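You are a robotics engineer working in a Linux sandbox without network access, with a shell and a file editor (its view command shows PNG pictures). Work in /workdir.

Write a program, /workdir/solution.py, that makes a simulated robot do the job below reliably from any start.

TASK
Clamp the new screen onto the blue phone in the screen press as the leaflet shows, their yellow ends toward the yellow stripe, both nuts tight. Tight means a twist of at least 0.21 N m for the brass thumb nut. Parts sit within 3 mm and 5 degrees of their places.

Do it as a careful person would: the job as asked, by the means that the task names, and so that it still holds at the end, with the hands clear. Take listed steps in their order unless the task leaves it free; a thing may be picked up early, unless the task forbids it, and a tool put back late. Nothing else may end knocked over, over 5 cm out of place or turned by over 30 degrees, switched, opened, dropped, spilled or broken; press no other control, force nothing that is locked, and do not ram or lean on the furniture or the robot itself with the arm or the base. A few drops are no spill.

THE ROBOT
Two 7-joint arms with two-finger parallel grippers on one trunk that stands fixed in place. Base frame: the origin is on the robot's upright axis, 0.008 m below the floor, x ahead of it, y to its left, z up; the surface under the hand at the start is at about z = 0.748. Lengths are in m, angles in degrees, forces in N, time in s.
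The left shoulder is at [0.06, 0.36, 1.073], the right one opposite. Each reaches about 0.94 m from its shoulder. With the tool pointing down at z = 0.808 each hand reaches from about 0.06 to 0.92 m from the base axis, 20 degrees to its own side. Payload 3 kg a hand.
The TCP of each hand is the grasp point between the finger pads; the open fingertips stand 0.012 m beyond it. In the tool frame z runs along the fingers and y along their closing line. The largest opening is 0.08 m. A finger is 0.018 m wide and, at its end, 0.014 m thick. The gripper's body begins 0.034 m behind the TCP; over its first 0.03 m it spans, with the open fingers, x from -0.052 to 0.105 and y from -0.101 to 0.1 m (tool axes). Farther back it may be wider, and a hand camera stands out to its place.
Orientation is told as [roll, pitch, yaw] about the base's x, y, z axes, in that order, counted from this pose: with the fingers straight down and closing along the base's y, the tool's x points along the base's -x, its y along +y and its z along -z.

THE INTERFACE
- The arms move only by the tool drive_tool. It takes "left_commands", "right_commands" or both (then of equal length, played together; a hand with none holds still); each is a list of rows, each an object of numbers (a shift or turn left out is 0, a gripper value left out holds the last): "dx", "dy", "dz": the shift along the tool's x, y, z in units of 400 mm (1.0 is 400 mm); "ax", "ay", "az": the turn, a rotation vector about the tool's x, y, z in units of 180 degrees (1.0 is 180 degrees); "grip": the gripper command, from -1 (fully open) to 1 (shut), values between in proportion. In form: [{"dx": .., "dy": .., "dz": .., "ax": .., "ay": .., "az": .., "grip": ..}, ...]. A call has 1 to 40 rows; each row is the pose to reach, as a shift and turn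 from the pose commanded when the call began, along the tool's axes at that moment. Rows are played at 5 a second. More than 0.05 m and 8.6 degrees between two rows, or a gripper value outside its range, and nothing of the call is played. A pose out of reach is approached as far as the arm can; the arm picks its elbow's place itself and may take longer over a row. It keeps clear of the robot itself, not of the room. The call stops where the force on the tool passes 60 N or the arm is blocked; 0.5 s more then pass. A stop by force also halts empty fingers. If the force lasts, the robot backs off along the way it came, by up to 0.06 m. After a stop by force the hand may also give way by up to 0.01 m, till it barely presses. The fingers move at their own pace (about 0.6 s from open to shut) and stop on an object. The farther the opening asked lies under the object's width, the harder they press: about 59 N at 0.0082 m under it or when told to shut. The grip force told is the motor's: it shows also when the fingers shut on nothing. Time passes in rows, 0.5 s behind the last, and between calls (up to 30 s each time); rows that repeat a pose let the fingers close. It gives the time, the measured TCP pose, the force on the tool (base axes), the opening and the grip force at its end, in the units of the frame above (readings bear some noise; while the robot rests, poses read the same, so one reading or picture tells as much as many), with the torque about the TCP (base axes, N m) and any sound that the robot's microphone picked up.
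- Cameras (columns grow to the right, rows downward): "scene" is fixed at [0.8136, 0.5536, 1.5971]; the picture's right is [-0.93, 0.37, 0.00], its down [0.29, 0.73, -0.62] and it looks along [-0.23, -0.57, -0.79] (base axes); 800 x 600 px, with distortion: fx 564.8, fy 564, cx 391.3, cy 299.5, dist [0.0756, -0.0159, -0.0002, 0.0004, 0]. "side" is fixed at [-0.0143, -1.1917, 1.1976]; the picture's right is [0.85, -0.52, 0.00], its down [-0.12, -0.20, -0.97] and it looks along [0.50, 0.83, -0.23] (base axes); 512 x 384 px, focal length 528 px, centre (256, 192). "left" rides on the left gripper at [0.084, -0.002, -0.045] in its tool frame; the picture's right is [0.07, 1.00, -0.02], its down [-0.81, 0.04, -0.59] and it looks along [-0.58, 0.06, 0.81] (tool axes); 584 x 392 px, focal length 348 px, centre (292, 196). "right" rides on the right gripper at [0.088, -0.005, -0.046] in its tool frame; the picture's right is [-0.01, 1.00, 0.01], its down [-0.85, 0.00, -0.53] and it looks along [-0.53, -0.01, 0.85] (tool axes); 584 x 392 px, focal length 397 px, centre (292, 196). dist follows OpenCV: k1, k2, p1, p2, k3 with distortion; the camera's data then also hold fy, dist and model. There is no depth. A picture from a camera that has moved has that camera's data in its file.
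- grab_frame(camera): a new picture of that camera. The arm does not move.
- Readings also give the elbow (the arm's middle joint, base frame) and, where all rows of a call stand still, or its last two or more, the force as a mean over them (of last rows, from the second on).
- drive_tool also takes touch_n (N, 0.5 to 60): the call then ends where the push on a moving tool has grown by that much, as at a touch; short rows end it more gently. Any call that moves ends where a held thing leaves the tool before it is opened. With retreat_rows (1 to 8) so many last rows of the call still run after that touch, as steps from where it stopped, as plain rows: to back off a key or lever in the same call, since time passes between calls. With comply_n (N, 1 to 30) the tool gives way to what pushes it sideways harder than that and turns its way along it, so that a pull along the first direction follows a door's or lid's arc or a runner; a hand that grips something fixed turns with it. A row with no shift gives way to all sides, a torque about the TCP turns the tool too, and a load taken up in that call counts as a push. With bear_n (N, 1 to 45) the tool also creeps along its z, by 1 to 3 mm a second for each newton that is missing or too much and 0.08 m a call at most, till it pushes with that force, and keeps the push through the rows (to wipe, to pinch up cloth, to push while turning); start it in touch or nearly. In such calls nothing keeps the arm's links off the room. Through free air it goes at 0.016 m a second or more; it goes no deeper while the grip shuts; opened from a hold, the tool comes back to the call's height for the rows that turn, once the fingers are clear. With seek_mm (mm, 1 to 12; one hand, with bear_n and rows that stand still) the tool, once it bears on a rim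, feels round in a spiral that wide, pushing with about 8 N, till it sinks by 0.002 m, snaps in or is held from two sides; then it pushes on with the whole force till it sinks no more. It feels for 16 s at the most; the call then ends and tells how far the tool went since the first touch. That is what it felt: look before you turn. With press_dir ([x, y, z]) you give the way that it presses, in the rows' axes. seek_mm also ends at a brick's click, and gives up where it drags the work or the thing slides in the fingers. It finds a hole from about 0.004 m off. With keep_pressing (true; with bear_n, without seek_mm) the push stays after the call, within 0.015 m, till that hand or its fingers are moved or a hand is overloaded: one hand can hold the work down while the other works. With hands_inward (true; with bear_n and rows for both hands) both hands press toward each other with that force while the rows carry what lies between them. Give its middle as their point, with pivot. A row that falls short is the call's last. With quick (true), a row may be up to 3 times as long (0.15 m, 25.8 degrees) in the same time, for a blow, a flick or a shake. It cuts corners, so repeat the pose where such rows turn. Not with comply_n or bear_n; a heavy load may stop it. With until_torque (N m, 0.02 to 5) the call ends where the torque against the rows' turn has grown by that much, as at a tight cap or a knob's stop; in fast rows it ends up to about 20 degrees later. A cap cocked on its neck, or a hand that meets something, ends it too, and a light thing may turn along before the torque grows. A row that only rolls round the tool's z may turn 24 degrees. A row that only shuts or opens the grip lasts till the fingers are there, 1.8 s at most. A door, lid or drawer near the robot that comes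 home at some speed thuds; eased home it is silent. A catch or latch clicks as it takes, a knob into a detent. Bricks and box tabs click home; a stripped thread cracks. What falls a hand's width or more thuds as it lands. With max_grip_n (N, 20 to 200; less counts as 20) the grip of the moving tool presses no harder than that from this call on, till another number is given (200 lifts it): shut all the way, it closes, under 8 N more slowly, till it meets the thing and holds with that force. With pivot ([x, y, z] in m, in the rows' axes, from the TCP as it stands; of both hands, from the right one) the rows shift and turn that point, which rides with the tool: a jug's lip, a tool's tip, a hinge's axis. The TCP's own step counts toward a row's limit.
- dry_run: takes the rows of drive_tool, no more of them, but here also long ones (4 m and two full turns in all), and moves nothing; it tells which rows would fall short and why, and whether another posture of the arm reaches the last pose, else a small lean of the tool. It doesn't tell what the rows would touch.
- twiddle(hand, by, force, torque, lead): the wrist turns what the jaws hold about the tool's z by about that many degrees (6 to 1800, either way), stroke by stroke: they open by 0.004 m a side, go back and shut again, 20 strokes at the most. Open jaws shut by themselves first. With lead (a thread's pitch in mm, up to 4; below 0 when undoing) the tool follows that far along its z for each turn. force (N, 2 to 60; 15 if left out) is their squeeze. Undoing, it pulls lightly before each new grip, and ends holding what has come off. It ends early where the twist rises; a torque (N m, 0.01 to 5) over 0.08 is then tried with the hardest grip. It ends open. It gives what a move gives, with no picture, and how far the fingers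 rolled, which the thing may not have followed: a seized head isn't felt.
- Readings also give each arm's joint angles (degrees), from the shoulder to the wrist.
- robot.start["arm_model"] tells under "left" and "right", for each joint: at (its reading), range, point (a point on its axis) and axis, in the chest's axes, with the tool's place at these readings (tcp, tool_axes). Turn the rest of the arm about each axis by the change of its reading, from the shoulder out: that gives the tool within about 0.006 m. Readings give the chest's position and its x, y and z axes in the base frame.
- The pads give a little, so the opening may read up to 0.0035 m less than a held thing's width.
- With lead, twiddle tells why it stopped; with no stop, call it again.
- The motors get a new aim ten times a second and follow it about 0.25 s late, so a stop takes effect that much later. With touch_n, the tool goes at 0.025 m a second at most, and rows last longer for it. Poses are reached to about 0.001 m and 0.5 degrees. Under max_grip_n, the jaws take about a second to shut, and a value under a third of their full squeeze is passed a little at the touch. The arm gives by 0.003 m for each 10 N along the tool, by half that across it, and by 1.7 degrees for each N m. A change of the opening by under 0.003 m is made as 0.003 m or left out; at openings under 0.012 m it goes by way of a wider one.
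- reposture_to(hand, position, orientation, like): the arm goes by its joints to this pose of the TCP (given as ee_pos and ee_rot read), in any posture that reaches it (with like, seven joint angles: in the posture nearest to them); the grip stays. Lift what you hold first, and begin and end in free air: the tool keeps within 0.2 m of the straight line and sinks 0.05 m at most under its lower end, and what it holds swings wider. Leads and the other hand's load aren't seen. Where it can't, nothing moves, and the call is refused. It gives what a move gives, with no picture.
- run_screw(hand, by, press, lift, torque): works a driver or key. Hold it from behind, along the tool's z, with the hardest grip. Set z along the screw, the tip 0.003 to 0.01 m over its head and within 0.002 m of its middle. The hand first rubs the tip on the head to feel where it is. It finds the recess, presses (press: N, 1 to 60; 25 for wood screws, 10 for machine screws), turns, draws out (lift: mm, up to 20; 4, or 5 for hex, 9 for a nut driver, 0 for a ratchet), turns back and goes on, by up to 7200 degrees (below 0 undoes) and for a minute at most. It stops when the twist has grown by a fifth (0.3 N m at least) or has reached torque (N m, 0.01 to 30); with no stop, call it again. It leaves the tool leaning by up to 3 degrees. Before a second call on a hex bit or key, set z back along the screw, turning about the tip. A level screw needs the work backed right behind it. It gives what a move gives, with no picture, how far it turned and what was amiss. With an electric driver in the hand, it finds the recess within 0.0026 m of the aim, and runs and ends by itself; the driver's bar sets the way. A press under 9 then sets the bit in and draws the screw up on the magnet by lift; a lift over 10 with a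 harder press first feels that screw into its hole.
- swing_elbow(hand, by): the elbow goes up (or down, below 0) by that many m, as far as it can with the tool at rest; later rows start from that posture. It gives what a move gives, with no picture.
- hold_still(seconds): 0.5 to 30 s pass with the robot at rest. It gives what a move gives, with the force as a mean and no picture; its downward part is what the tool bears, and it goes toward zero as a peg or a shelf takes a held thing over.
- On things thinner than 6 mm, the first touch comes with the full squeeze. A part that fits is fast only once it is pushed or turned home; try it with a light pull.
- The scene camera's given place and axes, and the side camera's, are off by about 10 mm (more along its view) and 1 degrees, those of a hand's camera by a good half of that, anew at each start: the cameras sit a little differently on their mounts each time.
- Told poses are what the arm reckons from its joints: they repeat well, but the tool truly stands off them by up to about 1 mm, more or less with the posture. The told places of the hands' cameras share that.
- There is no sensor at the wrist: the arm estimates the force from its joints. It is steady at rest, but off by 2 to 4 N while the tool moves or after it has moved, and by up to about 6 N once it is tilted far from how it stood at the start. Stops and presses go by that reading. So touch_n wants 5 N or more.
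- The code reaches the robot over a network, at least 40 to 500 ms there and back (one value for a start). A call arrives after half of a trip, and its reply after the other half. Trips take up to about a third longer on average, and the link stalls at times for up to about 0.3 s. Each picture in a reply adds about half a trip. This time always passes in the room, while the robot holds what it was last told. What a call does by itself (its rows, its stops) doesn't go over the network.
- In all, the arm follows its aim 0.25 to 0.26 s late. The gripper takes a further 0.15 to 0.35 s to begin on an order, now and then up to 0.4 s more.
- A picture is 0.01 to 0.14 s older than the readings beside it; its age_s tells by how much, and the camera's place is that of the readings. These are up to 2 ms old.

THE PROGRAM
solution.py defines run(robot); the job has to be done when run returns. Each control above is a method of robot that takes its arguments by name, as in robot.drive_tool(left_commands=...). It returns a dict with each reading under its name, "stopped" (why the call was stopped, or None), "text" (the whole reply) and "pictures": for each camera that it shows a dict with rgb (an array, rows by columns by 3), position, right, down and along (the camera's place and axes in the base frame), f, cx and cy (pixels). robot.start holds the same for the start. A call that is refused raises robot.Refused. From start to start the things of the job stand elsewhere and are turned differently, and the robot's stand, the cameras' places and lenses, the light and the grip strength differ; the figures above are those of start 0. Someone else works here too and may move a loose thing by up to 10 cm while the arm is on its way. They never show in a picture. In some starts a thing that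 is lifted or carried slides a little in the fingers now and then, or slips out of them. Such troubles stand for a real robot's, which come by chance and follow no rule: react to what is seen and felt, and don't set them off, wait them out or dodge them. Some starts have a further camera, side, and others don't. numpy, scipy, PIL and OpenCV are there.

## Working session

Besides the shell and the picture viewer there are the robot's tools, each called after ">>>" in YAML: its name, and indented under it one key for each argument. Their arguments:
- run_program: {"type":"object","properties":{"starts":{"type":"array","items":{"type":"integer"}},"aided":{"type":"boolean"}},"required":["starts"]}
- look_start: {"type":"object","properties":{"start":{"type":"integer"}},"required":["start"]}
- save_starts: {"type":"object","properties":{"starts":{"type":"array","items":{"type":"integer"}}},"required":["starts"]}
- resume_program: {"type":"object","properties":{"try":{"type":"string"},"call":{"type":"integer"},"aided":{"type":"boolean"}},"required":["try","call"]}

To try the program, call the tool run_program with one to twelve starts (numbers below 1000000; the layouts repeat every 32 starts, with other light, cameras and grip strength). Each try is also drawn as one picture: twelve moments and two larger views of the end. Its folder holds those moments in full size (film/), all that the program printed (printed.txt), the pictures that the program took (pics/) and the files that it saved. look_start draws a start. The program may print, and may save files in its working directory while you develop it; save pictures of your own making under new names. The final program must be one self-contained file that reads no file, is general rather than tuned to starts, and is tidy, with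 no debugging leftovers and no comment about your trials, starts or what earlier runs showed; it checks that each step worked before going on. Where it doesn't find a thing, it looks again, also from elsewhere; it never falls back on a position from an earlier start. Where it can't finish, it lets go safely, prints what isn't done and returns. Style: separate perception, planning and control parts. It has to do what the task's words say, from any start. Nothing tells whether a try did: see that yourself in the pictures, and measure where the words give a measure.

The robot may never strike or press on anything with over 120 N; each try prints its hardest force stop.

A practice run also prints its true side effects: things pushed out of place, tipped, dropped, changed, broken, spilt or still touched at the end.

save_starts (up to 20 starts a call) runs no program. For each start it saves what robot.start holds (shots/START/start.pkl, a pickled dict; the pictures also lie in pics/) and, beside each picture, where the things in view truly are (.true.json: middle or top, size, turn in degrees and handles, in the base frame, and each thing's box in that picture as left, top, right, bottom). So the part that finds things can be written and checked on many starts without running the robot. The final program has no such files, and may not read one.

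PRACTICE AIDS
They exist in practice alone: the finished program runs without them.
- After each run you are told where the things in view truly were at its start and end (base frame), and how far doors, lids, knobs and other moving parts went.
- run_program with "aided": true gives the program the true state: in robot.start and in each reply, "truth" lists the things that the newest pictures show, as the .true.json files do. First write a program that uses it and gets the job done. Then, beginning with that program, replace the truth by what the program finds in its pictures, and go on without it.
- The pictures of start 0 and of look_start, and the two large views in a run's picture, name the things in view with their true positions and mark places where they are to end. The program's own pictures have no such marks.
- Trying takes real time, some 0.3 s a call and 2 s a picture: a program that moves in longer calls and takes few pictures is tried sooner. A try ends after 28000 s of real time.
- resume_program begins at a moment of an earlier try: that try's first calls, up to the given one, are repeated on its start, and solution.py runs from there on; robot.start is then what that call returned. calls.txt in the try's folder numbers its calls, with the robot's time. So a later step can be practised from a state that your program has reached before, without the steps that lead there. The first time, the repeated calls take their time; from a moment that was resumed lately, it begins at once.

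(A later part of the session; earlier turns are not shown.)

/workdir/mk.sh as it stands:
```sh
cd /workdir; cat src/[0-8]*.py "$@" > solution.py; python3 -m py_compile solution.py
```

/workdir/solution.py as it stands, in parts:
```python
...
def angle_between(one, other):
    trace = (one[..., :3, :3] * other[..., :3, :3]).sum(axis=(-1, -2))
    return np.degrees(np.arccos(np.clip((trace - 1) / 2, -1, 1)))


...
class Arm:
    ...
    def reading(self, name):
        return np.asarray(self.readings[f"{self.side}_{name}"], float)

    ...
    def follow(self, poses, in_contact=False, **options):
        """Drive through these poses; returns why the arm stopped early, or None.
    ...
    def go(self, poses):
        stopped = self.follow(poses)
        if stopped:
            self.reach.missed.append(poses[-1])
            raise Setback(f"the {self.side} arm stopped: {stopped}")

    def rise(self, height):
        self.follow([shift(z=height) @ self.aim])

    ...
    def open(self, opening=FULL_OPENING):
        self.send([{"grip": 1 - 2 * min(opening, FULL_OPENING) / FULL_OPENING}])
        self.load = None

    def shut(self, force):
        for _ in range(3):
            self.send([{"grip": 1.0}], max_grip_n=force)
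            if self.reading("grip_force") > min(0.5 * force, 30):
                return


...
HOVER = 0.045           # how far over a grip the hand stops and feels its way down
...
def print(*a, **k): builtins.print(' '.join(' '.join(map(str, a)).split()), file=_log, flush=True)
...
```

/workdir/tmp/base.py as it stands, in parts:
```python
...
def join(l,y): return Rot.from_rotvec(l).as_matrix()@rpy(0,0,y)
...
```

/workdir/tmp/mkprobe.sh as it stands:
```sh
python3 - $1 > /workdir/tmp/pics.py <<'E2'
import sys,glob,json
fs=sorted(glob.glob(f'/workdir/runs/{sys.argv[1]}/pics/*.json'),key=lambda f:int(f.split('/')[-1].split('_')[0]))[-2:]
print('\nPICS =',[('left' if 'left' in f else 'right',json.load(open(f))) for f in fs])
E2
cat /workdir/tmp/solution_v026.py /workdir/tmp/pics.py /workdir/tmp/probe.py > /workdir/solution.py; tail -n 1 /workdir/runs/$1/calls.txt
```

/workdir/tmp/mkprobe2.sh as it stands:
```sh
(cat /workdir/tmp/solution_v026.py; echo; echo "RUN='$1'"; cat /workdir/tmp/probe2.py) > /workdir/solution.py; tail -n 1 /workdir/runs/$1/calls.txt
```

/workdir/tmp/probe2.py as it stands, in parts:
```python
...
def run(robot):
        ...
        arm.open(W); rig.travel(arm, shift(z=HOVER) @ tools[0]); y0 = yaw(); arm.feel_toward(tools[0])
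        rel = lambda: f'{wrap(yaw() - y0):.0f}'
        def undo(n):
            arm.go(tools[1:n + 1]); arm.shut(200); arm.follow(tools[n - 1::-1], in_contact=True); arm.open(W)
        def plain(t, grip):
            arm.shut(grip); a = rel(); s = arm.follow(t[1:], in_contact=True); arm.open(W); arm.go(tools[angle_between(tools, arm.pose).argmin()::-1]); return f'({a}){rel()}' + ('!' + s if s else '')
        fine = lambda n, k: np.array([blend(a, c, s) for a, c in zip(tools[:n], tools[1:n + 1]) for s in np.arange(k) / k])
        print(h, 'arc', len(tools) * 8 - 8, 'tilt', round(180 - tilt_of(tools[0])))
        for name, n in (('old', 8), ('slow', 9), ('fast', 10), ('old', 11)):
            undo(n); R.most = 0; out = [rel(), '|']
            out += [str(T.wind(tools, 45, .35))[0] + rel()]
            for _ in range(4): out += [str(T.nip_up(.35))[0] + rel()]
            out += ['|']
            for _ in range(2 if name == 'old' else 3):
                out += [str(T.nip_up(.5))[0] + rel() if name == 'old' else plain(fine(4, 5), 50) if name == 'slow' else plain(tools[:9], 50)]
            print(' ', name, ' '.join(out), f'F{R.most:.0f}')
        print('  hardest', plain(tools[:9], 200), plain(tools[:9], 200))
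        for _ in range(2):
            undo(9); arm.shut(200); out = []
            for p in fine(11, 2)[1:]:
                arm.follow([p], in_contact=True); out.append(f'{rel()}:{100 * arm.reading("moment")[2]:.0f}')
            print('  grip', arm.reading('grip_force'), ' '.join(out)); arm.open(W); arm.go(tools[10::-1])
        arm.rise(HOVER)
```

```bash
cd /workdir && sh mk.sh && cp solution.py tmp/solution_v033.py && sed -i 's/v026/v033/' tmp/mkprobe2.sh tmp/mkprobe.sh && python3 - <<'EOF'
s=open('/workdir/tmp/probe2.py').read()
a=s.index("        for name, n in"); b=s.index("        arm.rise(HOVER)")
s=s[:a]+'''        for again in range(2):
            if again: undo(7)
            arm.shut(200); out = []
            for p in fine(11 if again else 4, 2 if again else 4)[1:]:
                arm.follow([p], in_contact=True); out.append(f'{rel()}:{100 * arm.reading("moment")[2]:.0f}')
            print('  grip', arm.reading('grip_force'), ' '.join(out)); arm.open(W); print('  open', arm.reading('moment')[2]); arm.go(tools[angle_between(tools, arm.pose).argmin()::-1])
'''+s[b:]
open('/workdir/tmp/probe2.py','w').write(s)
EOF
sh tmp/mkprobe2.sh 033_start217; grep -n -B12 -A22 "met something beside" runs/033_start272/log.txt | cut -c1-170
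```

```text
522 1067.7 s reposture_to
118-[221 t382] holds -0.0 19.2
119-[222 t382] in_hand [-0.6 0.3 1.2 0. -0.7 -0. ] 0.84 T [-0.7 -0.1 -0.2] yaw -0 tilt 1
120-[224 t386] feel 0.7 [0.7 1.2 1.2]
121-[224 t386] holds -0.0 19.6
122-[229 t389] inspect 2 [-0.4 -0.6 -0.1 1.1 1.9 0.3] 0.84 T [-0.2 -0.2 0.3] yaw 0 tilt 0
123-[229 t389] MOVE seat left pressure bar [53.1 2.3 73.9] [78.8 7.3 77. ] w47 cost 0.8 tilt 20 lean 0 drop -0.0
124-[233 t398] still_there 1 [-0.7 -0.6 0.3 0. 0. -0.1] 0.96 T [-0.2 -0. 0.2] yaw -0 tilt 0
125-[233 t398] still_there 1 [0. 0.1 0.2 0. 0. 0. ] 0.96 T [-0.2 -0.1 0. ] yaw -0 tilt 0
126-[235 t400] still_there 2 [-0.5 -1.1 -0.5 0. 0. -0.1] 0.98 T [-0.3 0.5 1. ] yaw -0 tilt 0
127-[235 t400] still_there 1 [ 0.1 -0. 0.1 0. 0. 0.1] 1.00 T [-0.5 0.5 0.8] yaw -0 tilt 0
128-[236 t403] stop: in row 13 (left hand): the force on the tool changed by as much as was asked; the
129-[236 t403] feel 8.8 [-0.7 1.2 -0.2]
130:Setback: the fingers met something beside the pressure bar
131-[237 t404] MOVE seat left pressure bar [53.1 2.3 73.9] [78.8 7.3 77. ] w47 cost 1.5 tilt 0 lean 0 drop 0.0
132-[241 t412] still_there 1 [ 4.7 -1.7 0. 0. 0. 1. ] 0.15 T [53.4 13.1 0.5] yaw -0 tilt 0
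133-[241 t412] still_there 1 [ 0. -0. 0. 0. 0. -0.] 0.15 T [53.4 13.1 0.5] yaw -0 tilt 0
134-Setback: the pressure bar is no longer where it was
135-[241 t412] SEARCH pressure bar
136-[247 t420] anyhow 161 3 3s [58.9 3.4 73.9] 0.97 tilt 2 T [0.2 0.4 0.1] yaw -0 tilt 0
137-[247 t420] lacking 0 free 1
138-[247 t420] MOVE seat left pressure bar [58.9 3.4 73.9] [78.8 7.3 77. ] w47 cost 0.9 tilt 0 lean 0 drop 0.0
139-[251 t433] still_there 1 [-0.1 -0.1 -0.2 -0. -0. 0.1] 0.94 T [0.2 0.5 0.3] yaw -0 tilt 0
140-[251 t433] still_there 1 [ 0. 0.1 -0.1 0. 0. -0. ] 0.94 T [0.2 0.4 0.5] yaw -0 tilt 0
141-[253 t434] still_there 2 [ 0.1 0.5 -1.3 -0. -0. 0.1] 0.94 T [ 0.1 -0.1 1.4] yaw -0 tilt 0
142-[253 t434] still_there 1 [ 0. -0. -0. 0. 0. -0.] 1.00 T [ 0.1 -0.1 1.4] yaw -0 tilt 0
143-[254 t438] feel 0.6 [0.9 0.5 0.9]
144-[255 t440] holds -0.1 41.0
145-[256 t440] in_hand [ 0.1 0.1 -0.1 0. 0.4 0.2] 0.82 T [-0. -0.1 1.4] yaw -0 tilt 0
146-[259 t447] holds -0.1 40.0
147-[260 t447] in_hand [-0. -0. 0. -0. -0.3 -0.1] 0.77 T [ 0.2 -0.6 1.7] yaw -0 tilt 0
148-[261 t449] feel 0.5 [ 0.7 -0.5 -3.7]
149-[261 t449] holds -0.1 40.5
150-[266 t453] inspect 2 [ 0.1 -0.5 1.5 0.4 4.5 0.1] 0.82 T [-0.2 -0.2 1.4] yaw -1 tilt 0
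151-[266 t453] SEARCH pressure bar
152-[272 t465] anyhow 44 3 1s [78.9 7.3 77.5] 0.85 tilt 2 T [-0.5 -0.1 0.9] yaw -0 tilt 0
```

>>> resume_program:
  try: "033_start217"
  call: 522
  aided: true

```text
start 217: the program ran to its end; ended at 1200 s after 178 calls; force stops 0; side effects: none; picture: runs/034_start217/film.png
truly, at the start (base frame, m): corner stop middle [0.807, 0.162, 0.751], turned -52.0 degrees; corner stop middle [0.623, 0.239, 0.751], turned -166.0 degrees; corner stop middle [0.723, 0.173, 0.751], turned 69.0 degrees; corner stop middle [0.88, 0.329, 0.751], turned 111.0 degrees; screenless blue phone middle [0.667, -0.326, 0.766], turned 88.0 degrees; new white screen middle [0.743, -0.317, 0.763], turned 89.0 degrees; red press pad middle [0.428, -0.088, 0.748], turned -6.0 degrees; black pressure bar middle [0.569, 0.155, 0.749], turned -64.0 degrees; brass thumb nut middle [0.729, 0.32, 0.751], turned 59.0 degrees; brass thumb nut middle [0.707, 0.078, 0.751], turned -27.0 degrees; cleaning alcohol bottle middle [0.674, 0.468, 0.815], turned 51.0 degrees; ribbed parts rest middle [0.699, -0.322, 0.753], turned -83.0 degrees; steel thumb screw middle [0.671, -0.589, 0.763], turned -98.0 degrees
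truly, at the end (base frame, m): corner stop middle [0.792, -0.074, 0.766], turned -99.0 degrees; corner stop middle [0.808, 0.04, 0.766], turned -9.0 degrees; corner stop middle [0.739, -0.066, 0.766], turned 172.0 degrees; corner stop middle [0.755, 0.048, 0.766], turned 81.0 degrees; screenless blue phone middle [0.774, -0.013, 0.763], turned -97.0 degrees; new white screen middle [0.773, -0.014, 0.768], turned -99.0 degrees; red press pad middle [0.774, -0.012, 0.774], turned 82.0 degrees; black pressure bar middle [0.774, -0.013, 0.784], turned 82.0 degrees; brass thumb nut middle [0.787, 0.079, 0.795], turned 32.0 degrees; brass thumb nut middle [0.76, -0.105, 0.795], turned -65.0 degrees; leaflet middle [0.975, -0.042, 0.88], turned -98.0 degrees; ribbed parts rest middle [0.699, -0.322, 0.753], turned -83.0 degrees; cleaning alcohol bottle middle [0.674, 0.468, 0.815], turned 51.0 degrees
left arc 168 tilt 0
  grip 48.5 0:21 0:45 0:55 0:50 -1:69 -1:66 -2:37 -2:44 -2:45 -3:38 -3:27 -3:32 -3:37 -3:25 -3:20
  open -0.08
  grip 48.6 28:7 24:9 21:4 17:25 14:33 11:39 8:51 6:57 3:64 2:42 1:30 1:30 1:29 1:25 1:5 0:38 0:49 0:41 -1:41 -1:33 -1:30
  open -0.04
right arc 168 tilt 0
  grip 49.1 0:40 0:43 0:34 0:18 0:18 0:28 0:54 0:55 -1:68 -1:74 -2:50 -2:57 -2:63 -2:49 -3:8
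  open 0.01
  grip 49.0 -2:20 -2:22 -2:5 -2:36 -2:60 -3:39 -3:44 -3:35 -3:25 -4:21 -4:14 -4:44 -4:57 -4:66 -5:34 -5:37 -5:34 -5:-2 -5:12 -5:46 -6:60
  open -0.05
```

```bash
cd /workdir && sh mk.sh && cmp solution.py tmp/solution_v033.py && awk 'length>104' solution.py && grep -n "open(\|pickle\|truth" solution.py | grep -v "arm.open\|def open"
```

```text
(no output)
```

>>> run_program:
  starts: [1025,1028,1031,1035,1036,1043,1046,1048,1052,1063,1067,1034]

```text
start 1025: the program ran to its end; ended at 1418 s after 663 calls; force stops 0; side effects: none; picture: runs/035_start1025/film.png
truly, at the start (base frame, m): corner stop middle [0.476, -0.052, 0.745], turned 142.0 degrees; corner stop middle [0.747, 0.125, 0.745], turned -147.0 degrees; corner stop middle [0.831, 0.124, 0.745], turned -178.0 degrees; corner stop middle [0.751, 0.192, 0.745], turned -157.0 degrees; screenless blue phone middle [0.672, -0.279, 0.758], turned 62.0 degrees; new white screen middle [0.749, -0.3, 0.755], turned 77.0 degrees; red press pad middle [0.395, -0.173, 0.742], turned 118.0 degrees; black pressure bar middle [0.617, 0.032, 0.742], turned 77.0 degrees; brass thumb nut middle [0.86, 0.221, 0.744], turned 89.0 degrees; brass thumb nut middle [0.685, 0.217, 0.744], turned -19.0 degrees; cotton bud pot middle [0.549, -0.23, 0.784], turned -41.0 degrees; ribbed parts rest middle [0.71, -0.287, 0.745], turned -104.0 degrees; new green battery pack middle [0.579, -0.611, 0.743], turned -54.0 degrees; steel thumb screw middle [0.691, -0.624, 0.757], turned -96.0 degrees; leaflet middle [0.97, -0.064, 0.877], turned -96.0 degrees
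truly, at the end (base frame, m): corner stop middle [0.789, -0.106, 0.76], turned -95.0 degrees; corner stop middle [0.746, 0.017, 0.76], turned 84.0 degrees; corner stop middle [0.735, -0.1, 0.76], turned 176.0 degrees; corner stop middle [0.8, 0.012, 0.76], turned -7.0 degrees; screenless blue phone middle [0.767, -0.044, 0.756], turned -95.0 degrees; new white screen middle [0.767, -0.044, 0.761], turned -95.0 degrees; red press pad middle [0.768, -0.043, 0.768], turned -96.0 degrees; black pressure bar middle [0.767, -0.044, 0.778], turned 85.0 degrees; brass thumb nut middle [0.758, -0.139, 0.79], turned -171.0 degrees; brass thumb nut middle [0.777, 0.05, 0.79], turned -44.0 degrees; cotton bud pot middle [0.549, -0.23, 0.784], turned -41.0 degrees; new green battery pack middle [0.579, -0.611, 0.743], turned -54.0 degrees
Setback: the corner stop is no longer where it was
Setback: the left arm stopped: stopped in row 5 (left hand): the held thing left the tool; the commanded pose is now the measured one
Setback: the left arm stopped: stopped in row 10 (left hand): the held thing left the tool; the commanded pose is now the measured one
Done: the screen is clamped onto the phone and both nuts are tight.

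start 1028: the program ran to its end; ended at 1297 s after 598 calls; force stops 0; side effects: none; picture: runs/035_start1028/film.png
truly, at the start (base frame, m): corner stop middle [0.814, 0.269, 0.748], turned 99.0 degrees; corner stop middle [0.716, 0.323, 0.748], turned -126.0 degrees; corner stop middle [0.604, 0.171, 0.748], turned 153.0 degrees; corner stop middle [0.726, 0.395, 0.748], turned -15.0 degrees; screenless blue phone middle [0.567, -0.26, 0.761], turned 110.0 degrees; new white screen middle [0.654, -0.238, 0.759], turned -81.0 degrees; red press pad middle [0.338, -0.004, 0.744], turned -156.0 degrees; black pressure bar middle [0.557, 0.277, 0.744], turned -25.0 degrees; brass thumb nut middle [0.593, 0.342, 0.747], turned 114.0 degrees; brass thumb nut middle [0.655, 0.058, 0.747], turned 117.0 degrees; cleaning alcohol bottle middle [0.58, -0.067, 0.81], turned -175.0 degrees; ribbed parts rest middle [0.611, -0.25, 0.748], turned -75.0 degrees
truly, at the end (base frame, m): corner stop middle [0.773, -0.029, 0.764], turned -96.0 degrees; corner stop middle [0.727, 0.106, 0.764], turned 84.0 degrees; corner stop middle [0.786, 0.1, 0.764], turned -7.0 degrees; corner stop middle [0.714, -0.022, 0.764], turned 174.0 degrees; screenless blue phone middle [0.75, 0.039, 0.76], turned -96.0 degrees; new white screen middle [0.751, 0.04, 0.766], turned -96.0 degrees; red press pad middle [0.75, 0.039, 0.773], turned -96.0 degrees; black pressure bar middle [0.75, 0.039, 0.784], turned 84.0 degrees; brass thumb nut middle [0.761, 0.143, 0.797], turned -168.0 degrees; brass thumb nut middle [0.739, -0.065, 0.797], turned 54.0 degrees; new green battery pack middle [0.511, -0.579, 0.745], turned -128.0 degrees; steel thumb screw middle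 [0.668, -0.54, 0.759], turned -96.0 degrees; ribbed parts rest middle [0.609, -0.246, 0.748], turned -75.0 degrees; steel thumb screw middle [0.663, -0.591, 0.759], turned -96.0 degrees
Setback: the right arm stopped: stopped in row 13 (right hand): the held thing left the tool; the commanded pose is now the measured one
Setback: the screen is no longer where it was
Setback: the right arm stopped: stopped in row 1 (right hand): the held thing left the tool; the commanded pose is now the measured one
Setback: the thumb nut is no longer where it was
Setback: the left arm stopped: stopped in row 7 (left hand): the held thing left the tool; the commanded pose is now the measured one
Done: the screen is clamped onto the phone and both nuts are tight.

start 1031: the program ran to its end; ended at 1208 s after 594 calls; force stops 0; side effects: none; picture: runs/035_start1031/film.png
truly, at the start (base frame, m): corner stop middle [0.808, 0.129, 0.755], turned 59.0 degrees; corner stop middle [0.678, -0.038, 0.755], turned -64.0 degrees; corner stop middle [0.849, 0.245, 0.755], turned -176.0 degrees; corner stop middle [0.752, 0.184, 0.755], turned 98.0 degrees; screenless blue phone middle [0.707, -0.397, 0.77], turned -159.0 degrees; new white screen middle [0.794, -0.466, 0.768], turned -119.0 degrees; red press pad middle [0.474, -0.35, 0.752], turned -81.0 degrees; black pressure bar middle [0.581, 0.16, 0.752], turned -105.0 degrees; brass thumb nut middle [0.789, 0.084, 0.755], turned 155.0 degrees; brass thumb nut middle [0.497, -0.128, 0.755], turned -148.0 degrees; cleaning alcohol bottle middle [0.586, -0.297, 0.818], turned 129.0 degrees; cotton bud pot middle [0.614, -0.155, 0.795], turned 12.0 degrees
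truly, at the end (base frame, m): corner stop middle [0.765, -0.057, 0.772], turned 86.0 degrees; corner stop middle [0.814, -0.183, 0.772], turned -93.0 degrees; corner stop middle [0.757, -0.179, 0.772], turned 177.0 degrees; corner stop middle [0.821, -0.059, 0.772], turned -3.0 degrees; screenless blue phone middle [0.789, -0.12, 0.767], turned -93.0 degrees; new white screen middle [0.79, -0.119, 0.773], turned -93.0 degrees; red press pad middle [0.79, -0.119, 0.78], turned -93.0 degrees; black pressure bar middle [0.79, -0.119, 0.79], turned 87.0 degrees; brass thumb nut middle [0.796, -0.02, 0.802], turned 156.0 degrees; brass thumb nut middle [0.783, -0.219, 0.802], turned 39.0 degrees; cleaning alcohol bottle middle [0.586, -0.297, 0.818], turned 129.0 degrees; cotton bud pot middle [0.614, -0.155, 0.795], turned 12.0 degrees
Setback: the right arm stopped: stopped in row 1 (right hand): the held thing left the tool; the commanded pose is now the measured one
Setback: the left arm stopped: stopped in row 5 (left hand): the held thing left the tool; the commanded pose is now the measured one
Setback: the right arm stopped: stopped in row 12 (right hand): the held thing left the tool; the commanded pose is now the measured one
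Done: the screen is clamped onto the phone and both nuts are tight.

start 1035: the program ran to its end; ended at 1380 s after 538 calls; force stops 0; side effects: none; picture: runs/035_start1035/film.png
truly, at the start (base frame, m): corner stop middle [0.691, 0.23, 0.748], turned 35.0 degrees; corner stop middle [0.555, 0.216, 0.748], turned -123.0 degrees; corner stop middle [0.672, -0.024, 0.748], turned -42.0 degrees; corner stop middle [0.717, 0.151, 0.748], turned -37.0 degrees; screenless blue phone middle [0.694, -0.369, 0.763], turned -35.0 degrees; new white screen middle [0.784, -0.305, 0.761], turned -52.0 degrees; red press pad middle [0.455, -0.22, 0.745], turned 124.0 degrees; black pressure bar middle [0.546, 0.045, 0.745], turned 92.0 degrees; brass thumb nut middle [0.758, 0.286, 0.748], turned -73.0 degrees; brass thumb nut middle [0.62, 0.234, 0.748], turned -149.0 degrees; cleaning alcohol bottle middle [0.603, -0.196, 0.811], turned -92.0 degrees; ribbed parts rest middle [0.746, -0.328, 0.75], turned -58.0 degrees
truly, at the end (base frame, m): corner stop middle [0.731, -0.129, 0.763], turned -178.0 degrees; corner stop middle [0.781, -0.012, 0.763], turned 1.0 degrees; corner stop middle [0.784, -0.127, 0.763], turned -88.0 degrees; corner stop middle [0.727, -0.014, 0.763], turned 91.0 degrees; screenless blue phone middle [0.755, -0.07, 0.76], turned -88.0 degrees; new white screen middle [0.755, -0.07, 0.765], turned -88.0 degrees; red press pad middle [0.757, -0.07, 0.771], turned -88.0 degrees; black pressure bar middle [0.756, -0.07, 0.78], turned 92.0 degrees; brass thumb nut middle [0.753, 0.023, 0.792], turned 110.0 degrees; brass thumb nut middle [0.759, -0.164, 0.792], turned 62.0 degrees; cleaning alcohol bottle middle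 [0.603, -0.196, 0.811], turned -92.0 degrees
Setback: the pressure bar is no longer where it was
Done: the screen is clamped onto the phone and both nuts are tight.

start 1036: the program ran to its end; ended at 1265 s after 619 calls; force stops 0; side effects: none; picture: runs/035_start1036/film.png
truly, at the start (base frame, m): corner stop middle [0.662, 0.105, 0.739], turned -61.0 degrees; corner stop middle [0.719, -0.037, 0.739], turned -166.0 degrees; corner stop middle [0.805, 0.301, 0.739], turned 107.0 degrees; corner stop middle [0.582, 0.007, 0.739], turned 94.0 degrees; screenless blue phone middle [0.797, -0.212, 0.752], turned 107.0 degrees; new white screen middle [0.885, -0.184, 0.749], turned 98.0 degrees; red press pad middle [0.578, -0.127, 0.736], turned -58.0 degrees; black pressure bar middle [0.496, 0.233, 0.736], turned 124.0 degrees; brass thumb nut middle [0.729, 0.308, 0.739], turned 93.0 degrees; brass thumb nut middle [0.651, 0.245, 0.739], turned -33.0 degrees; cotton bud pot middle [0.584, -0.364, 0.778], turned -76.0 degrees; ribbed parts rest middle [0.835, -0.195, 0.739], turned -77.0 degrees
truly, at the end (base frame, m): corner stop middle [0.802, -0.009, 0.756], turned -166.0 degrees; corner stop middle [0.859, 0.006, 0.756], turned -75.0 degrees; corner stop middle [0.77, 0.116, 0.756], turned 105.0 degrees; corner stop middle [0.828, 0.131, 0.756], turned 14.0 degrees; screenless blue phone middle [0.815, 0.06, 0.752], turned -75.0 degrees; new white screen middle [0.815, 0.061, 0.758], turned -76.0 degrees; red press pad middle [0.814, 0.062, 0.765], turned 104.0 degrees; black pressure bar middle [0.814, 0.061, 0.775], turned -75.0 degrees; brass thumb nut middle [0.789, 0.163, 0.789], turned -72.0 degrees; brass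 thumb nut middle [0.84, -0.04, 0.789], turned -5.0 degrees; cotton bud pot middle [0.584, -0.364, 0.778], turned -76.0 degrees
Done: the screen is clamped onto the phone and both nuts are tight.

start 1043: the program ran to its end; ended at 1236 s after 623 calls; force stops 0; side effects: none; picture: runs/035_start1043/film.png
truly, at the start (base frame, m): corner stop middle [0.691, 0.237, 0.75], turned -147.0 degrees; corner stop middle [0.865, 0.377, 0.75], turned 157.0 degrees; corner stop middle [0.635, 0.19, 0.75], turned 13.0 degrees; corner stop middle [0.795, 0.262, 0.75], turned -164.0 degrees; screenless blue phone middle [0.815, -0.259, 0.763], turned 96.0 degrees; new white screen middle [0.911, -0.247, 0.76], turned 94.0 degrees; red press pad middle [0.634, -0.285, 0.747], turned 23.0 degrees; black pressure bar middle [0.565, -0.069, 0.747], turned 130.0 degrees; brass thumb nut middle [0.79, 0.391, 0.75], turned 145.0 degrees; brass thumb nut middle [0.606, 0.3, 0.75], turned -86.0 degrees; cleaning alcohol bottle middle [0.441, 0.367, 0.812], turned -170.0 degrees; cotton bud pot middle [0.647, 0.072, 0.789], turned -54.0 degrees; ribbed parts rest middle [0.866, -0.254, 0.75], turned -84.0 degrees
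truly, at the end (base frame, m): corner stop middle [0.859, -0.007, 0.767], turned -76.0 degrees; corner stop middle [0.8, -0.021, 0.767], turned -166.0 degrees; corner stop middle [0.767, 0.105, 0.767], turned 104.0 degrees; corner stop middle [0.826, 0.119, 0.767], turned 15.0 degrees; screenless blue phone middle [0.813, 0.049, 0.763], turned -75.0 degrees; new white screen middle [0.814, 0.049, 0.769], turned -76.0 degrees; red press pad middle [0.813, 0.049, 0.776], turned -74.0 degrees; black pressure bar middle [0.812, 0.05, 0.787], turned -76.0 degrees; brass thumb nut middle [0.787, 0.151, 0.8], turned 63.0 degrees; brass thumb nut middle [0.839, -0.053, 0.8], turned 179.0 degrees; cleaning alcohol bottle middle [0.441, 0.367, 0.812], turned -170.0 degrees
Setback: the left arm stopped: stopped in row 3 (left hand): the held thing left the tool; the commanded pose is now the measured one
Done: the screen is clamped onto the phone and both nuts are tight.

start 1046: the program ran to its end; ended at 1925 s after 859 calls; force stops 0; side effects: none; picture: runs/035_start1046/film.png
truly, at the start (base frame, m): corner stop middle [0.806, 0.114, 0.755], turned 95.0 degrees; corner stop middle [0.734, 0.019, 0.755], turned 22.0 degrees; corner stop middle [0.723, 0.205, 0.755], turned 48.0 degrees; corner stop middle [0.67, 0.121, 0.755], turned 114.0 degrees; screenless blue phone middle [0.795, -0.313, 0.769], turned 60.0 degrees; new white screen middle [0.902, -0.349, 0.767], turned 77.0 degrees; red press pad middle [0.476, -0.039, 0.753], turned -116.0 degrees; black pressure bar middle [0.609, 0.257, 0.753], turned 73.0 degrees; brass thumb nut middle [0.745, -0.193, 0.755], turned 150.0 degrees; brass thumb nut middle [0.633, -0.092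, 0.755], turned -77.0 degrees
truly, at the end (base frame, m): corner stop middle [0.804, -0.023, 0.77], turned 100.0 degrees; corner stop middle [0.822, -0.136, 0.77], turned -170.0 degrees; corner stop middle [0.874, -0.127, 0.77], turned -81.0 degrees; corner stop middle [0.855, -0.014, 0.77], turned 10.0 degrees; screenless blue phone middle [0.839, -0.075, 0.767], turned -80.0 degrees; new white screen middle [0.839, -0.075, 0.772], turned -80.0 degrees; red press pad middle [0.839, -0.075, 0.778], turned 100.0 degrees; black pressure bar middle [0.839, -0.075, 0.787], turned 100.0 degrees; brass thumb nut middle [0.854, -0.166, 0.799], turned -84.0 degrees; brass thumb nut middle [0.823, 0.016, 0.799], turned 176.0 degrees
Setback: the right arm stopped: stopped in row 10 (right hand): the held thing left the tool; the commanded pose is now the measured one
Setback: the right arm stopped: stopped in row 7 (right hand): the held thing left the tool; the commanded pose is now the measured one
Setback: the left arm stopped: stopped in row 1 (left hand): the held thing left the tool; the commanded pose is now the measured one
Setback: the left arm stopped: stopped in row 20 (left hand): the held thing left the tool; the commanded pose is now the measured one
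Done: the screen is clamped onto the phone and both nuts are tight.

start 1048: the program ran to its end; ended at 1193 s after 619 calls; force stops 0; side effects: none; picture: runs/035_start1048/film.png
truly, at the start (base frame, m): corner stop middle [0.685, 0.27, 0.743], turned -2.0 degrees; corner stop middle [0.639, 0.059, 0.743], turned 29.0 degrees; corner stop middle [0.743, 0.311, 0.743], turned -176.0 degrees; corner stop middle [0.834, 0.217, 0.743], turned -135.0 degrees; screenless blue phone middle [0.777, -0.279, 0.755], turned 99.0 degrees; new white screen middle [0.87, -0.264, 0.752], turned -92.0 degrees; red press pad middle [0.472, -0.019, 0.739], turned 46.0 degrees; black pressure bar middle [0.509, 0.208, 0.739], turned -91.0 degrees; brass thumb nut middle [0.734, 0.234, 0.742], turned 34.0 degrees; brass thumb nut middle [0.674, -0.001, 0.742], turned -146.0 degrees; cleaning alcohol bottle middle [0.426, 0.441, 0.805], turned 79.0 degrees; ribbed parts rest middle [0.823, -0.271, 0.742], turned -81.0 degrees; leaflet middle [1.015, 0.071, 0.858], turned -76.0 degrees
truly, at the end (base frame, m): corner stop middle [0.805, -0.05, 0.76], turned -167.0 degrees; corner stop middle [0.865, -0.036, 0.76], turned -77.0 degrees; corner stop middle [0.834, 0.093, 0.76], turned 14.0 degrees; corner stop middle [0.774, 0.079, 0.76], turned 103.0 degrees; screenless blue phone middle [0.82, 0.022, 0.756], turned -76.0 degrees; new white screen middle [0.82, 0.021, 0.762], turned -77.0 degrees; red press pad middle [0.819, 0.022, 0.769], turned 104.0 degrees; black pressure bar middle [0.819, 0.022, 0.78], turned 103.0 degrees; brass thumb nut middle [0.794, 0.126, 0.793], turned -70.0 degrees; brass thumb nut middle [0.844, -0.082, 0.793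], turned -53.0 degrees; cleaning alcohol bottle middle [0.426, 0.441, 0.805], turned 79.0 degrees
Setback: the left arm stopped: stopped in row 6 (left hand): the held thing left the tool; the commanded pose is now the measured one
Setback: the right arm stopped: stopped in row 10 (right hand): the held thing left the tool; the commanded pose is now the measured one
Setback: the left arm stopped: stopped in row 12 (left hand): the held thing left the tool; the commanded pose is now the measured one
Setback: the left arm stopped: stopped in row 4 (left hand): the held thing left the tool; the commanded pose is now the measured one
Done: the screen is clamped onto the phone and both nuts are tight.

start 1052: the program ran to its end; ended at 929 s after 481 calls; force stops 0; side effects: none; picture: runs/035_start1052/film.png
truly, at the start (base frame, m): corner stop middle [0.684, 0.185, 0.744], turned 136.0 degrees; corner stop middle [0.715, 0.14, 0.744], turned -68.0 degrees; corner stop middle [0.752, 0.28, 0.744], turned -23.0 degrees; corner stop middle [0.891, 0.178, 0.744], turned 88.0 degrees; screenless blue phone middle [0.598, -0.275, 0.759], turned 56.0 degrees; new white screen middle [0.705, -0.322, 0.757], turned 74.0 degrees; red press pad middle [0.515, -0.152, 0.741], turned -83.0 degrees; black pressure bar middle [0.616, 0.073, 0.741], turned -8.0 degrees; brass thumb nut middle [0.788, 0.146, 0.744], turned -98.0 degrees; brass thumb nut middle [0.649, 0.007, 0.744], turned -46.0 degrees; ribbed parts rest middle [0.659, -0.303, 0.746], turned -113.0 degrees; leaflet middle [0.922, -0.096, 0.86], turned -101.0 degrees
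truly, at the end (base frame, m): corner stop middle [0.799, -0.048, 0.76], turned -10.0 degrees; corner stop middle [0.721, -0.159, 0.76], turned 170.0 degrees; corner stop middle [0.744, -0.039, 0.76], turned 79.0 degrees; corner stop middle [0.777, -0.169, 0.76], turned -101.0 degrees; screenless blue phone middle [0.761, -0.104, 0.756], turned -100.0 degrees; new white screen middle [0.76, -0.104, 0.762], turned -100.0 degrees; red press pad middle [0.76, -0.104, 0.768], turned -101.0 degrees; black pressure bar middle [0.761, -0.103, 0.778], turned -101.0 degrees; brass thumb nut middle [0.778, -0.006, 0.791], turned 127.0 degrees; brass thumb nut middle [0.743, -0.201, 0.791], turned 2.0 degrees; cotton bud pot middle [0.666, -0.587, 0.784], turned -68.0 degrees; ribbed parts rest middle [0.659, -0.303, 0.746], turned -113.0 degrees
Done: the screen is clamped onto the phone and both nuts are tight.

start 1063: the program ran to its end; ended at 1156 s after 489 calls; force stops 0; side effects: none; picture: runs/035_start1063/film.png
truly, at the start (base frame, m): corner stop middle [0.808, 0.129, 0.755], turned 59.0 degrees; corner stop middle [0.678, -0.038, 0.755], turned -64.0 degrees; corner stop middle [0.849, 0.245, 0.755], turned -176.0 degrees; corner stop middle [0.752, 0.184, 0.755], turned 98.0 degrees; screenless blue phone middle [0.707, -0.397, 0.77], turned -159.0 degrees; new white screen middle [0.794, -0.466, 0.768], turned -119.0 degrees; red press pad middle [0.474, -0.35, 0.752], turned -81.0 degrees; black pressure bar middle [0.581, 0.16, 0.752], turned -105.0 degrees; brass thumb nut middle [0.789, 0.084, 0.755], turned 155.0 degrees; brass thumb nut middle [0.497, -0.128, 0.755], turned -148.0 degrees; cleaning alcohol bottle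 middle [0.586, -0.297, 0.818], turned 129.0 degrees; cotton bud pot middle [0.614, -0.155, 0.795], turned 12.0 degrees; ribbed parts rest middle [0.749, -0.445, 0.757], turned -116.0 degrees
truly, at the end (base frame, m): corner stop middle [0.765, -0.056, 0.772], turned 85.0 degrees; corner stop middle [0.814, -0.183, 0.772], turned -93.0 degrees; corner stop middle [0.758, -0.179, 0.772], turned 177.0 degrees; corner stop middle [0.822, -0.06, 0.772], turned -3.0 degrees; screenless blue phone middle [0.79, -0.119, 0.767], turned -94.0 degrees; new white screen middle [0.789, -0.12, 0.773], turned -94.0 degrees; red press pad middle [0.79, -0.12, 0.78], turned -93.0 degrees; black pressure bar middle [0.79, -0.119, 0.79], turned -94.0 degrees; brass thumb nut middle [0.796, -0.02, 0.802], turned 150.0 degrees; brass thumb nut middle [0.783, -0.219, 0.802], turned -169.0 degrees; cleaning alcohol bottle middle [0.586, -0.297, 0.818], turned 129.0 degrees; cotton bud pot middle [0.614, -0.155, 0.795], turned 12.0 degrees
Done: the screen is clamped onto the phone and both nuts are tight.

start 1067: the program ran to its end; ended at 1186 s after 515 calls; force stops 0; side effects: none; picture: runs/035_start1067/film.png
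truly, at the start (base frame, m): corner stop middle [0.691, 0.23, 0.748], turned 35.0 degrees; corner stop middle [0.555, 0.216, 0.748], turned -123.0 degrees; corner stop middle [0.672, -0.024, 0.748], turned -42.0 degrees; corner stop middle [0.717, 0.151, 0.748], turned -37.0 degrees; screenless blue phone middle [0.694, -0.369, 0.763], turned -35.0 degrees; new white screen middle [0.784, -0.305, 0.761], turned -52.0 degrees; red press pad middle [0.455, -0.22, 0.745], turned 124.0 degrees; black pressure bar middle [0.546, 0.045, 0.745], turned 92.0 degrees; brass thumb nut middle [0.758, 0.286, 0.748], turned -73.0 degrees; brass thumb nut middle [0.62, 0.234, 0.748], turned -149.0 degrees; cleaning alcohol bottle middle [0.603, -0.196, 0.811], turned -92.0 degrees; ribbed parts rest middle [0.746, -0.328, 0.75], turned -58.0 degrees
truly, at the end (base frame, m): corner stop middle [0.731, -0.129, 0.763], turned -178.0 degrees; corner stop middle [0.78, -0.012, 0.763], turned 3.0 degrees; corner stop middle [0.784, -0.128, 0.763], turned -87.0 degrees; corner stop middle [0.727, -0.014, 0.763], turned 91.0 degrees; screenless blue phone middle [0.755, -0.071, 0.76], turned -89.0 degrees; new white screen middle [0.756, -0.07, 0.765], turned -88.0 degrees; red press pad middle [0.755, -0.072, 0.771], turned -88.0 degrees; black pressure bar middle [0.756, -0.071, 0.78], turned 92.0 degrees; brass thumb nut middle [0.753, 0.023, 0.792], turned 112.0 degrees; brass thumb nut middle [0.759, -0.164, 0.792], turned 64.0 degrees; cleaning alcohol bottle middle [0.603, -0.196, 0.811], turned -92.0 degrees
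Done: the screen is clamped onto the phone and both nuts are tight.

start 1034: the program ran to its end; ended at 1100 s after 557 calls; force stops 0; side effects: none; picture: runs/035_start1034/film.png
truly, at the start (base frame, m): corner stop middle [0.633, -0.155, 0.756], turned 72.0 degrees; corner stop middle [0.496, 0.005, 0.756], turned -152.0 degrees; corner stop middle [0.708, -0.037, 0.756], turned -34.0 degrees; corner stop middle [0.788, 0.092, 0.756], turned 2.0 degrees; screenless blue phone middle [0.609, -0.296, 0.771], turned -113.0 degrees; new white screen middle [0.715, -0.329, 0.768], turned 65.0 degrees; red press pad middle [0.53, -0.536, 0.753], turned 167.0 degrees; black pressure bar middle [0.621, 0.041, 0.753], turned -72.0 degrees; brass thumb nut middle [0.771, 0.172, 0.755], turned 48.0 degrees; brass thumb nut middle [0.58, 0.211, 0.755], turned 136.0 degrees; cotton bud pot middle [0.469, -0.396, 0.795], turned -65.0 degrees; ribbed parts rest middle [0.667, -0.318, 0.757], turned -107.0 degrees; cleaning alcohol bottle middle [0.877, 0.311, 0.819], turned -46.0 degrees
truly, at the end (base frame, m): corner stop middle [0.831, -0.165, 0.771], turned -92.0 degrees; corner stop middle [0.836, -0.045, 0.771], turned -2.0 degrees; corner stop middle [0.776, -0.162, 0.771], turned 178.0 degrees; corner stop middle [0.781, -0.042, 0.771], turned 86.0 degrees; screenless blue phone middle [0.805, -0.104, 0.768], turned -92.0 degrees; new white screen middle [0.805, -0.103, 0.773], turned -93.0 degrees; red press pad middle [0.806, -0.105, 0.779], turned 88.0 degrees; black pressure bar middle [0.806, -0.103, 0.789], turned -92.0 degrees; brass thumb nut middle [0.802, -0.2, 0.802], turned -98.0 degrees; brass thumb nut middle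 [0.81, -0.007, 0.802], turned -87.0 degrees; cotton bud pot middle [0.469, -0.396, 0.795], turned -65.0 degrees; ribbed parts rest middle [0.667, -0.318, 0.757], turned -107.0 degrees
Done: the screen is clamped onto the phone and both nuts are tight.
```

```bash
cd /workdir && cmp solution.py tmp/solution_v033.py && echo same && wc solution.py && OMP_NUM_THREADS=1 python3 tmp/ends.py 035 && ls -la tmp/v.png
```

```text
same
  2252  11841 101089 solution.py
-rw-r--r-- 1 agent agent 1259430 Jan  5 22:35 tmp/v.png
```

```bash
cd /workdir && grep -n -i -E "open\(|imwrite|imread|pickle|truth|\.save|start [0-9]|trial|debug|TODO|earlier run" solution.py; python3 -m py_compile solution.py && echo compiled; grep -n -E "^(class|def|# )" solution.py | head -150
```

```text
1803:    def open(self, opening=FULL_OPENING):
1951:        arm.open(self.opening)
2077:        self.arm.open(self.opening)
2110:        arm.open(self.stroke.width + 2 * FINGER_GAP)
2134:        arm.open(self.stroke.width + 2 * FINGER_GAP)
2203:                arm.open(arm.opening + 2 * FINGER_GAP)
compiled
28:class Setback(Exception):
32:class Unfinished(Exception):
36:# =============================================================================
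37:# Geometry
38:# =============================================================================
44:def shift(x=0.0, y=0.0, z=0.0):
50:def turn(x=0.0, y=0.0, z=0.0):
57:def scaling(factor):
61:def motion(six):
68:def carry(pose, points):
73:def place_of(pose):
77:def yaw_of(pose):
81:def tilt_of(pose):
85:def distance(one, other):
89:def angle_between(one, other):
94:def wrap(angle, middle=0.0):
98:def unit(vectors):
102:def dot(one, other):
106:def blend(one, other, share):
114:def lean_and_yaw(tool):
121:def tool_pose(place, lean=(0.0, 0.0), yaw=0.0):
125:# =============================================================================
126:# Shapes of the things, in millimetres at nominal size
128:# The kit's true size is measured on the press. A part's frame lies in the
129:# middle of its underside; yellow ends point along +x.
130:# =============================================================================
132:def rectangle(x0, x1, y0, y1):
136:def circle(radius, x=0.0, y=0.0, corners=20):
141:def rounded(half_length, half_width, radius):
146:def at_height(outline, z):
150:def prism(outline, bottom, top):
154:class Mark:
175:class Shape:
250:def rest_shape(width, length, height):
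259:class Thing:
282:# =============================================================================
283:# Perception: cameras and the fitting of shapes to pictures
284:# =============================================================================
286:def finger_solids(opening):
295:def told_camera_pose(picture):
302:class HandCamera:
315:def ridges(grey):
319:def without_print(grey):
336:class View:
387:def hull_of(pixels):
394:def covered(pixels, corners, margin=0.0):
400:def silhouette(view, shape, to_camera, spacing=4.0):
424:def expected_edges(view, shape, to_camera):
436:def search_edges(view, channel, pixels, normals, reach):
456:class EdgeMatch:
481:def fit_edges(shape, views, placements, spread, reaches, start=None):
510:# How far a fit may move a thing: x, y, z (mm), turns about x, y, z, and relative size.
521:def fit_thing(thing, views, spread=LYING_FLAT, reaches=(7, 4, 2, 2), least_shown=0.4, frame=None):
541:# =============================================================================
542:# Perception: finding the things
543:# =============================================================================
545:def colour_masks(view, colour):
559:def painted(size, outlines):
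566:def blobs(view, colour, known=()):
577:def centre_of(blob):
583:class Patch:
602:def press_guesses(view, z):
619:def find_press(view, z):
626:def calibrate_on_press(views, z):
667:def showing(views, point):
672:def find_leaflet(views, press, bench_z):
685:def find_rest(views, riders, bench_z):
705:def overlaps(view, blob, sample, yaws):
726:def best_poses(rated, count):
730:def outline_guesses(view, blob, sample):
736:def tumbled_guesses(view, blob, sample):
747:def slab_guesses(view, blob, sample):
759:def yellow_end_guesses(view, blob, sample):
775:def turn_from(thing, pose):
782:def is_near(thing, pose, most_shift, most_turn):
788:def joint_contrast(view, stop):
798:def levelled(part):
805:def turned_over(part):
809:def on_true_face(part, views):
825:def by_support(thing):
829:def distinct(things):
838:def find_like(view, sample, spread=LYING_FLAT, least_support=0.72):
846:def fallen_guesses(views, sample, known, levels):
866:def best_fit_anyhow(things, views, last_pose):
881:class Bench:
1018:# =============================================================================
1019:# Planning: reach, room and routes
1020:# =============================================================================
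1028:class Posture:
1039:def shortfall(value, wanted):
1043:class Reach:
1103:def lattice(xs, ys, zs):
1107:def finger_points(shut, opened):
1119:def hand_points(mount):
1132:def forearm_points(tools, posture):
1142:def part_points(part):
1149:def footprints(thing):
1166:class Room:
1190:def sweep(start, end, yaw_change=None):
1201:def spin_between(reach, roll, goal):
1206:def is_roomy(room, reach, tools, body):
1213:def plan_route(room, reach, start, roll, goal, body):
1234:def plan_viewpoint(room, reach, mount, target, range_, yaw, leeway=90):
1253:# =============================================================================
1254:# Planning: grips and moves of parts
1255:# =============================================================================
1258:class Line:
1269:class Handling:
1279:def across(width, offsets):
1304:class Grip:
1311:def grip_pose(line_pose, tilt, floor, top):
1319:def pinches(part):
1332:def rescue_pinches(part):
1353:def pushes(part):
1364:def rib_grips(rest):
1374:class Rating:
1384:class Grasping:
1461:class Move:
1473:def cheapest_move(kind, grasping, part, goal, taking, leaving):
1480:def by_cost(move):
1484:def is_free(room, part, pose):
1488:def spare_places(bench, room, part):
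1511:def push_ways(bench, room, part):
1521:def slide_ways(bench):
1533:def plan_slides(bench, hands, goals):
1544:class MovePlanner:
1623:class Stroke:
1631:def turning_grips(nut):
1638:def plan_stroke(room, hands, nut):
1658:# =============================================================================
1659:# Control: one arm
1660:# =============================================================================
1662:def told_tool_pose(readings, side):
1668:def in_steps(start, poses):
1680:class Arm:
1814:# =============================================================================
1815:# Control: getting about the bench and looking
1816:# =============================================================================
1820:# Rounds of stations high over each hand's own half of the bench: x, y, z and pitch.
1828:class Rig:
1931:# =============================================================================
1932:# Control: handling the parts
1933:# =============================================================================
1939:class Transfer:
2092:class Tightening:
2160:# =============================================================================
2161:# The job
2162:# =============================================================================
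2164:class Job:
2239:def run(robot):
```

View /workdir/tmp/v.png

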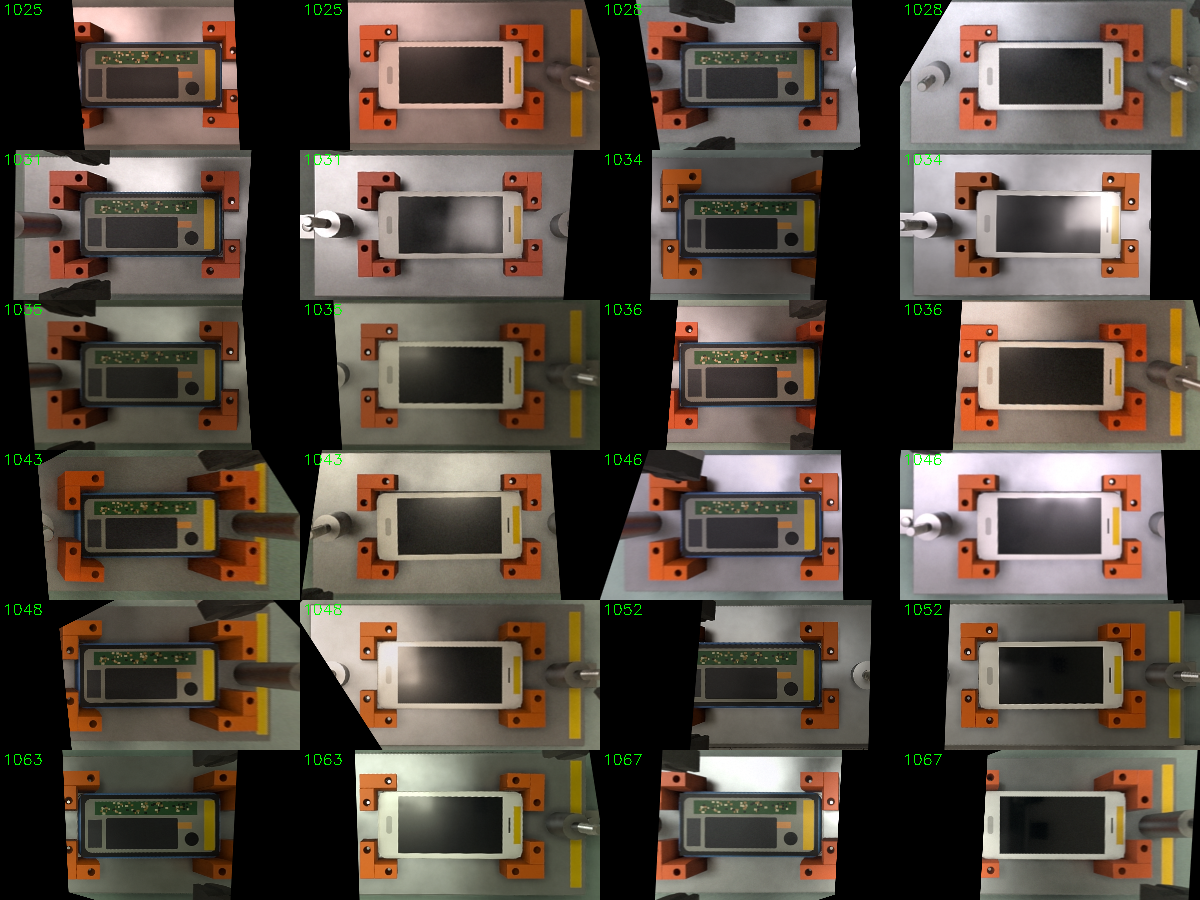

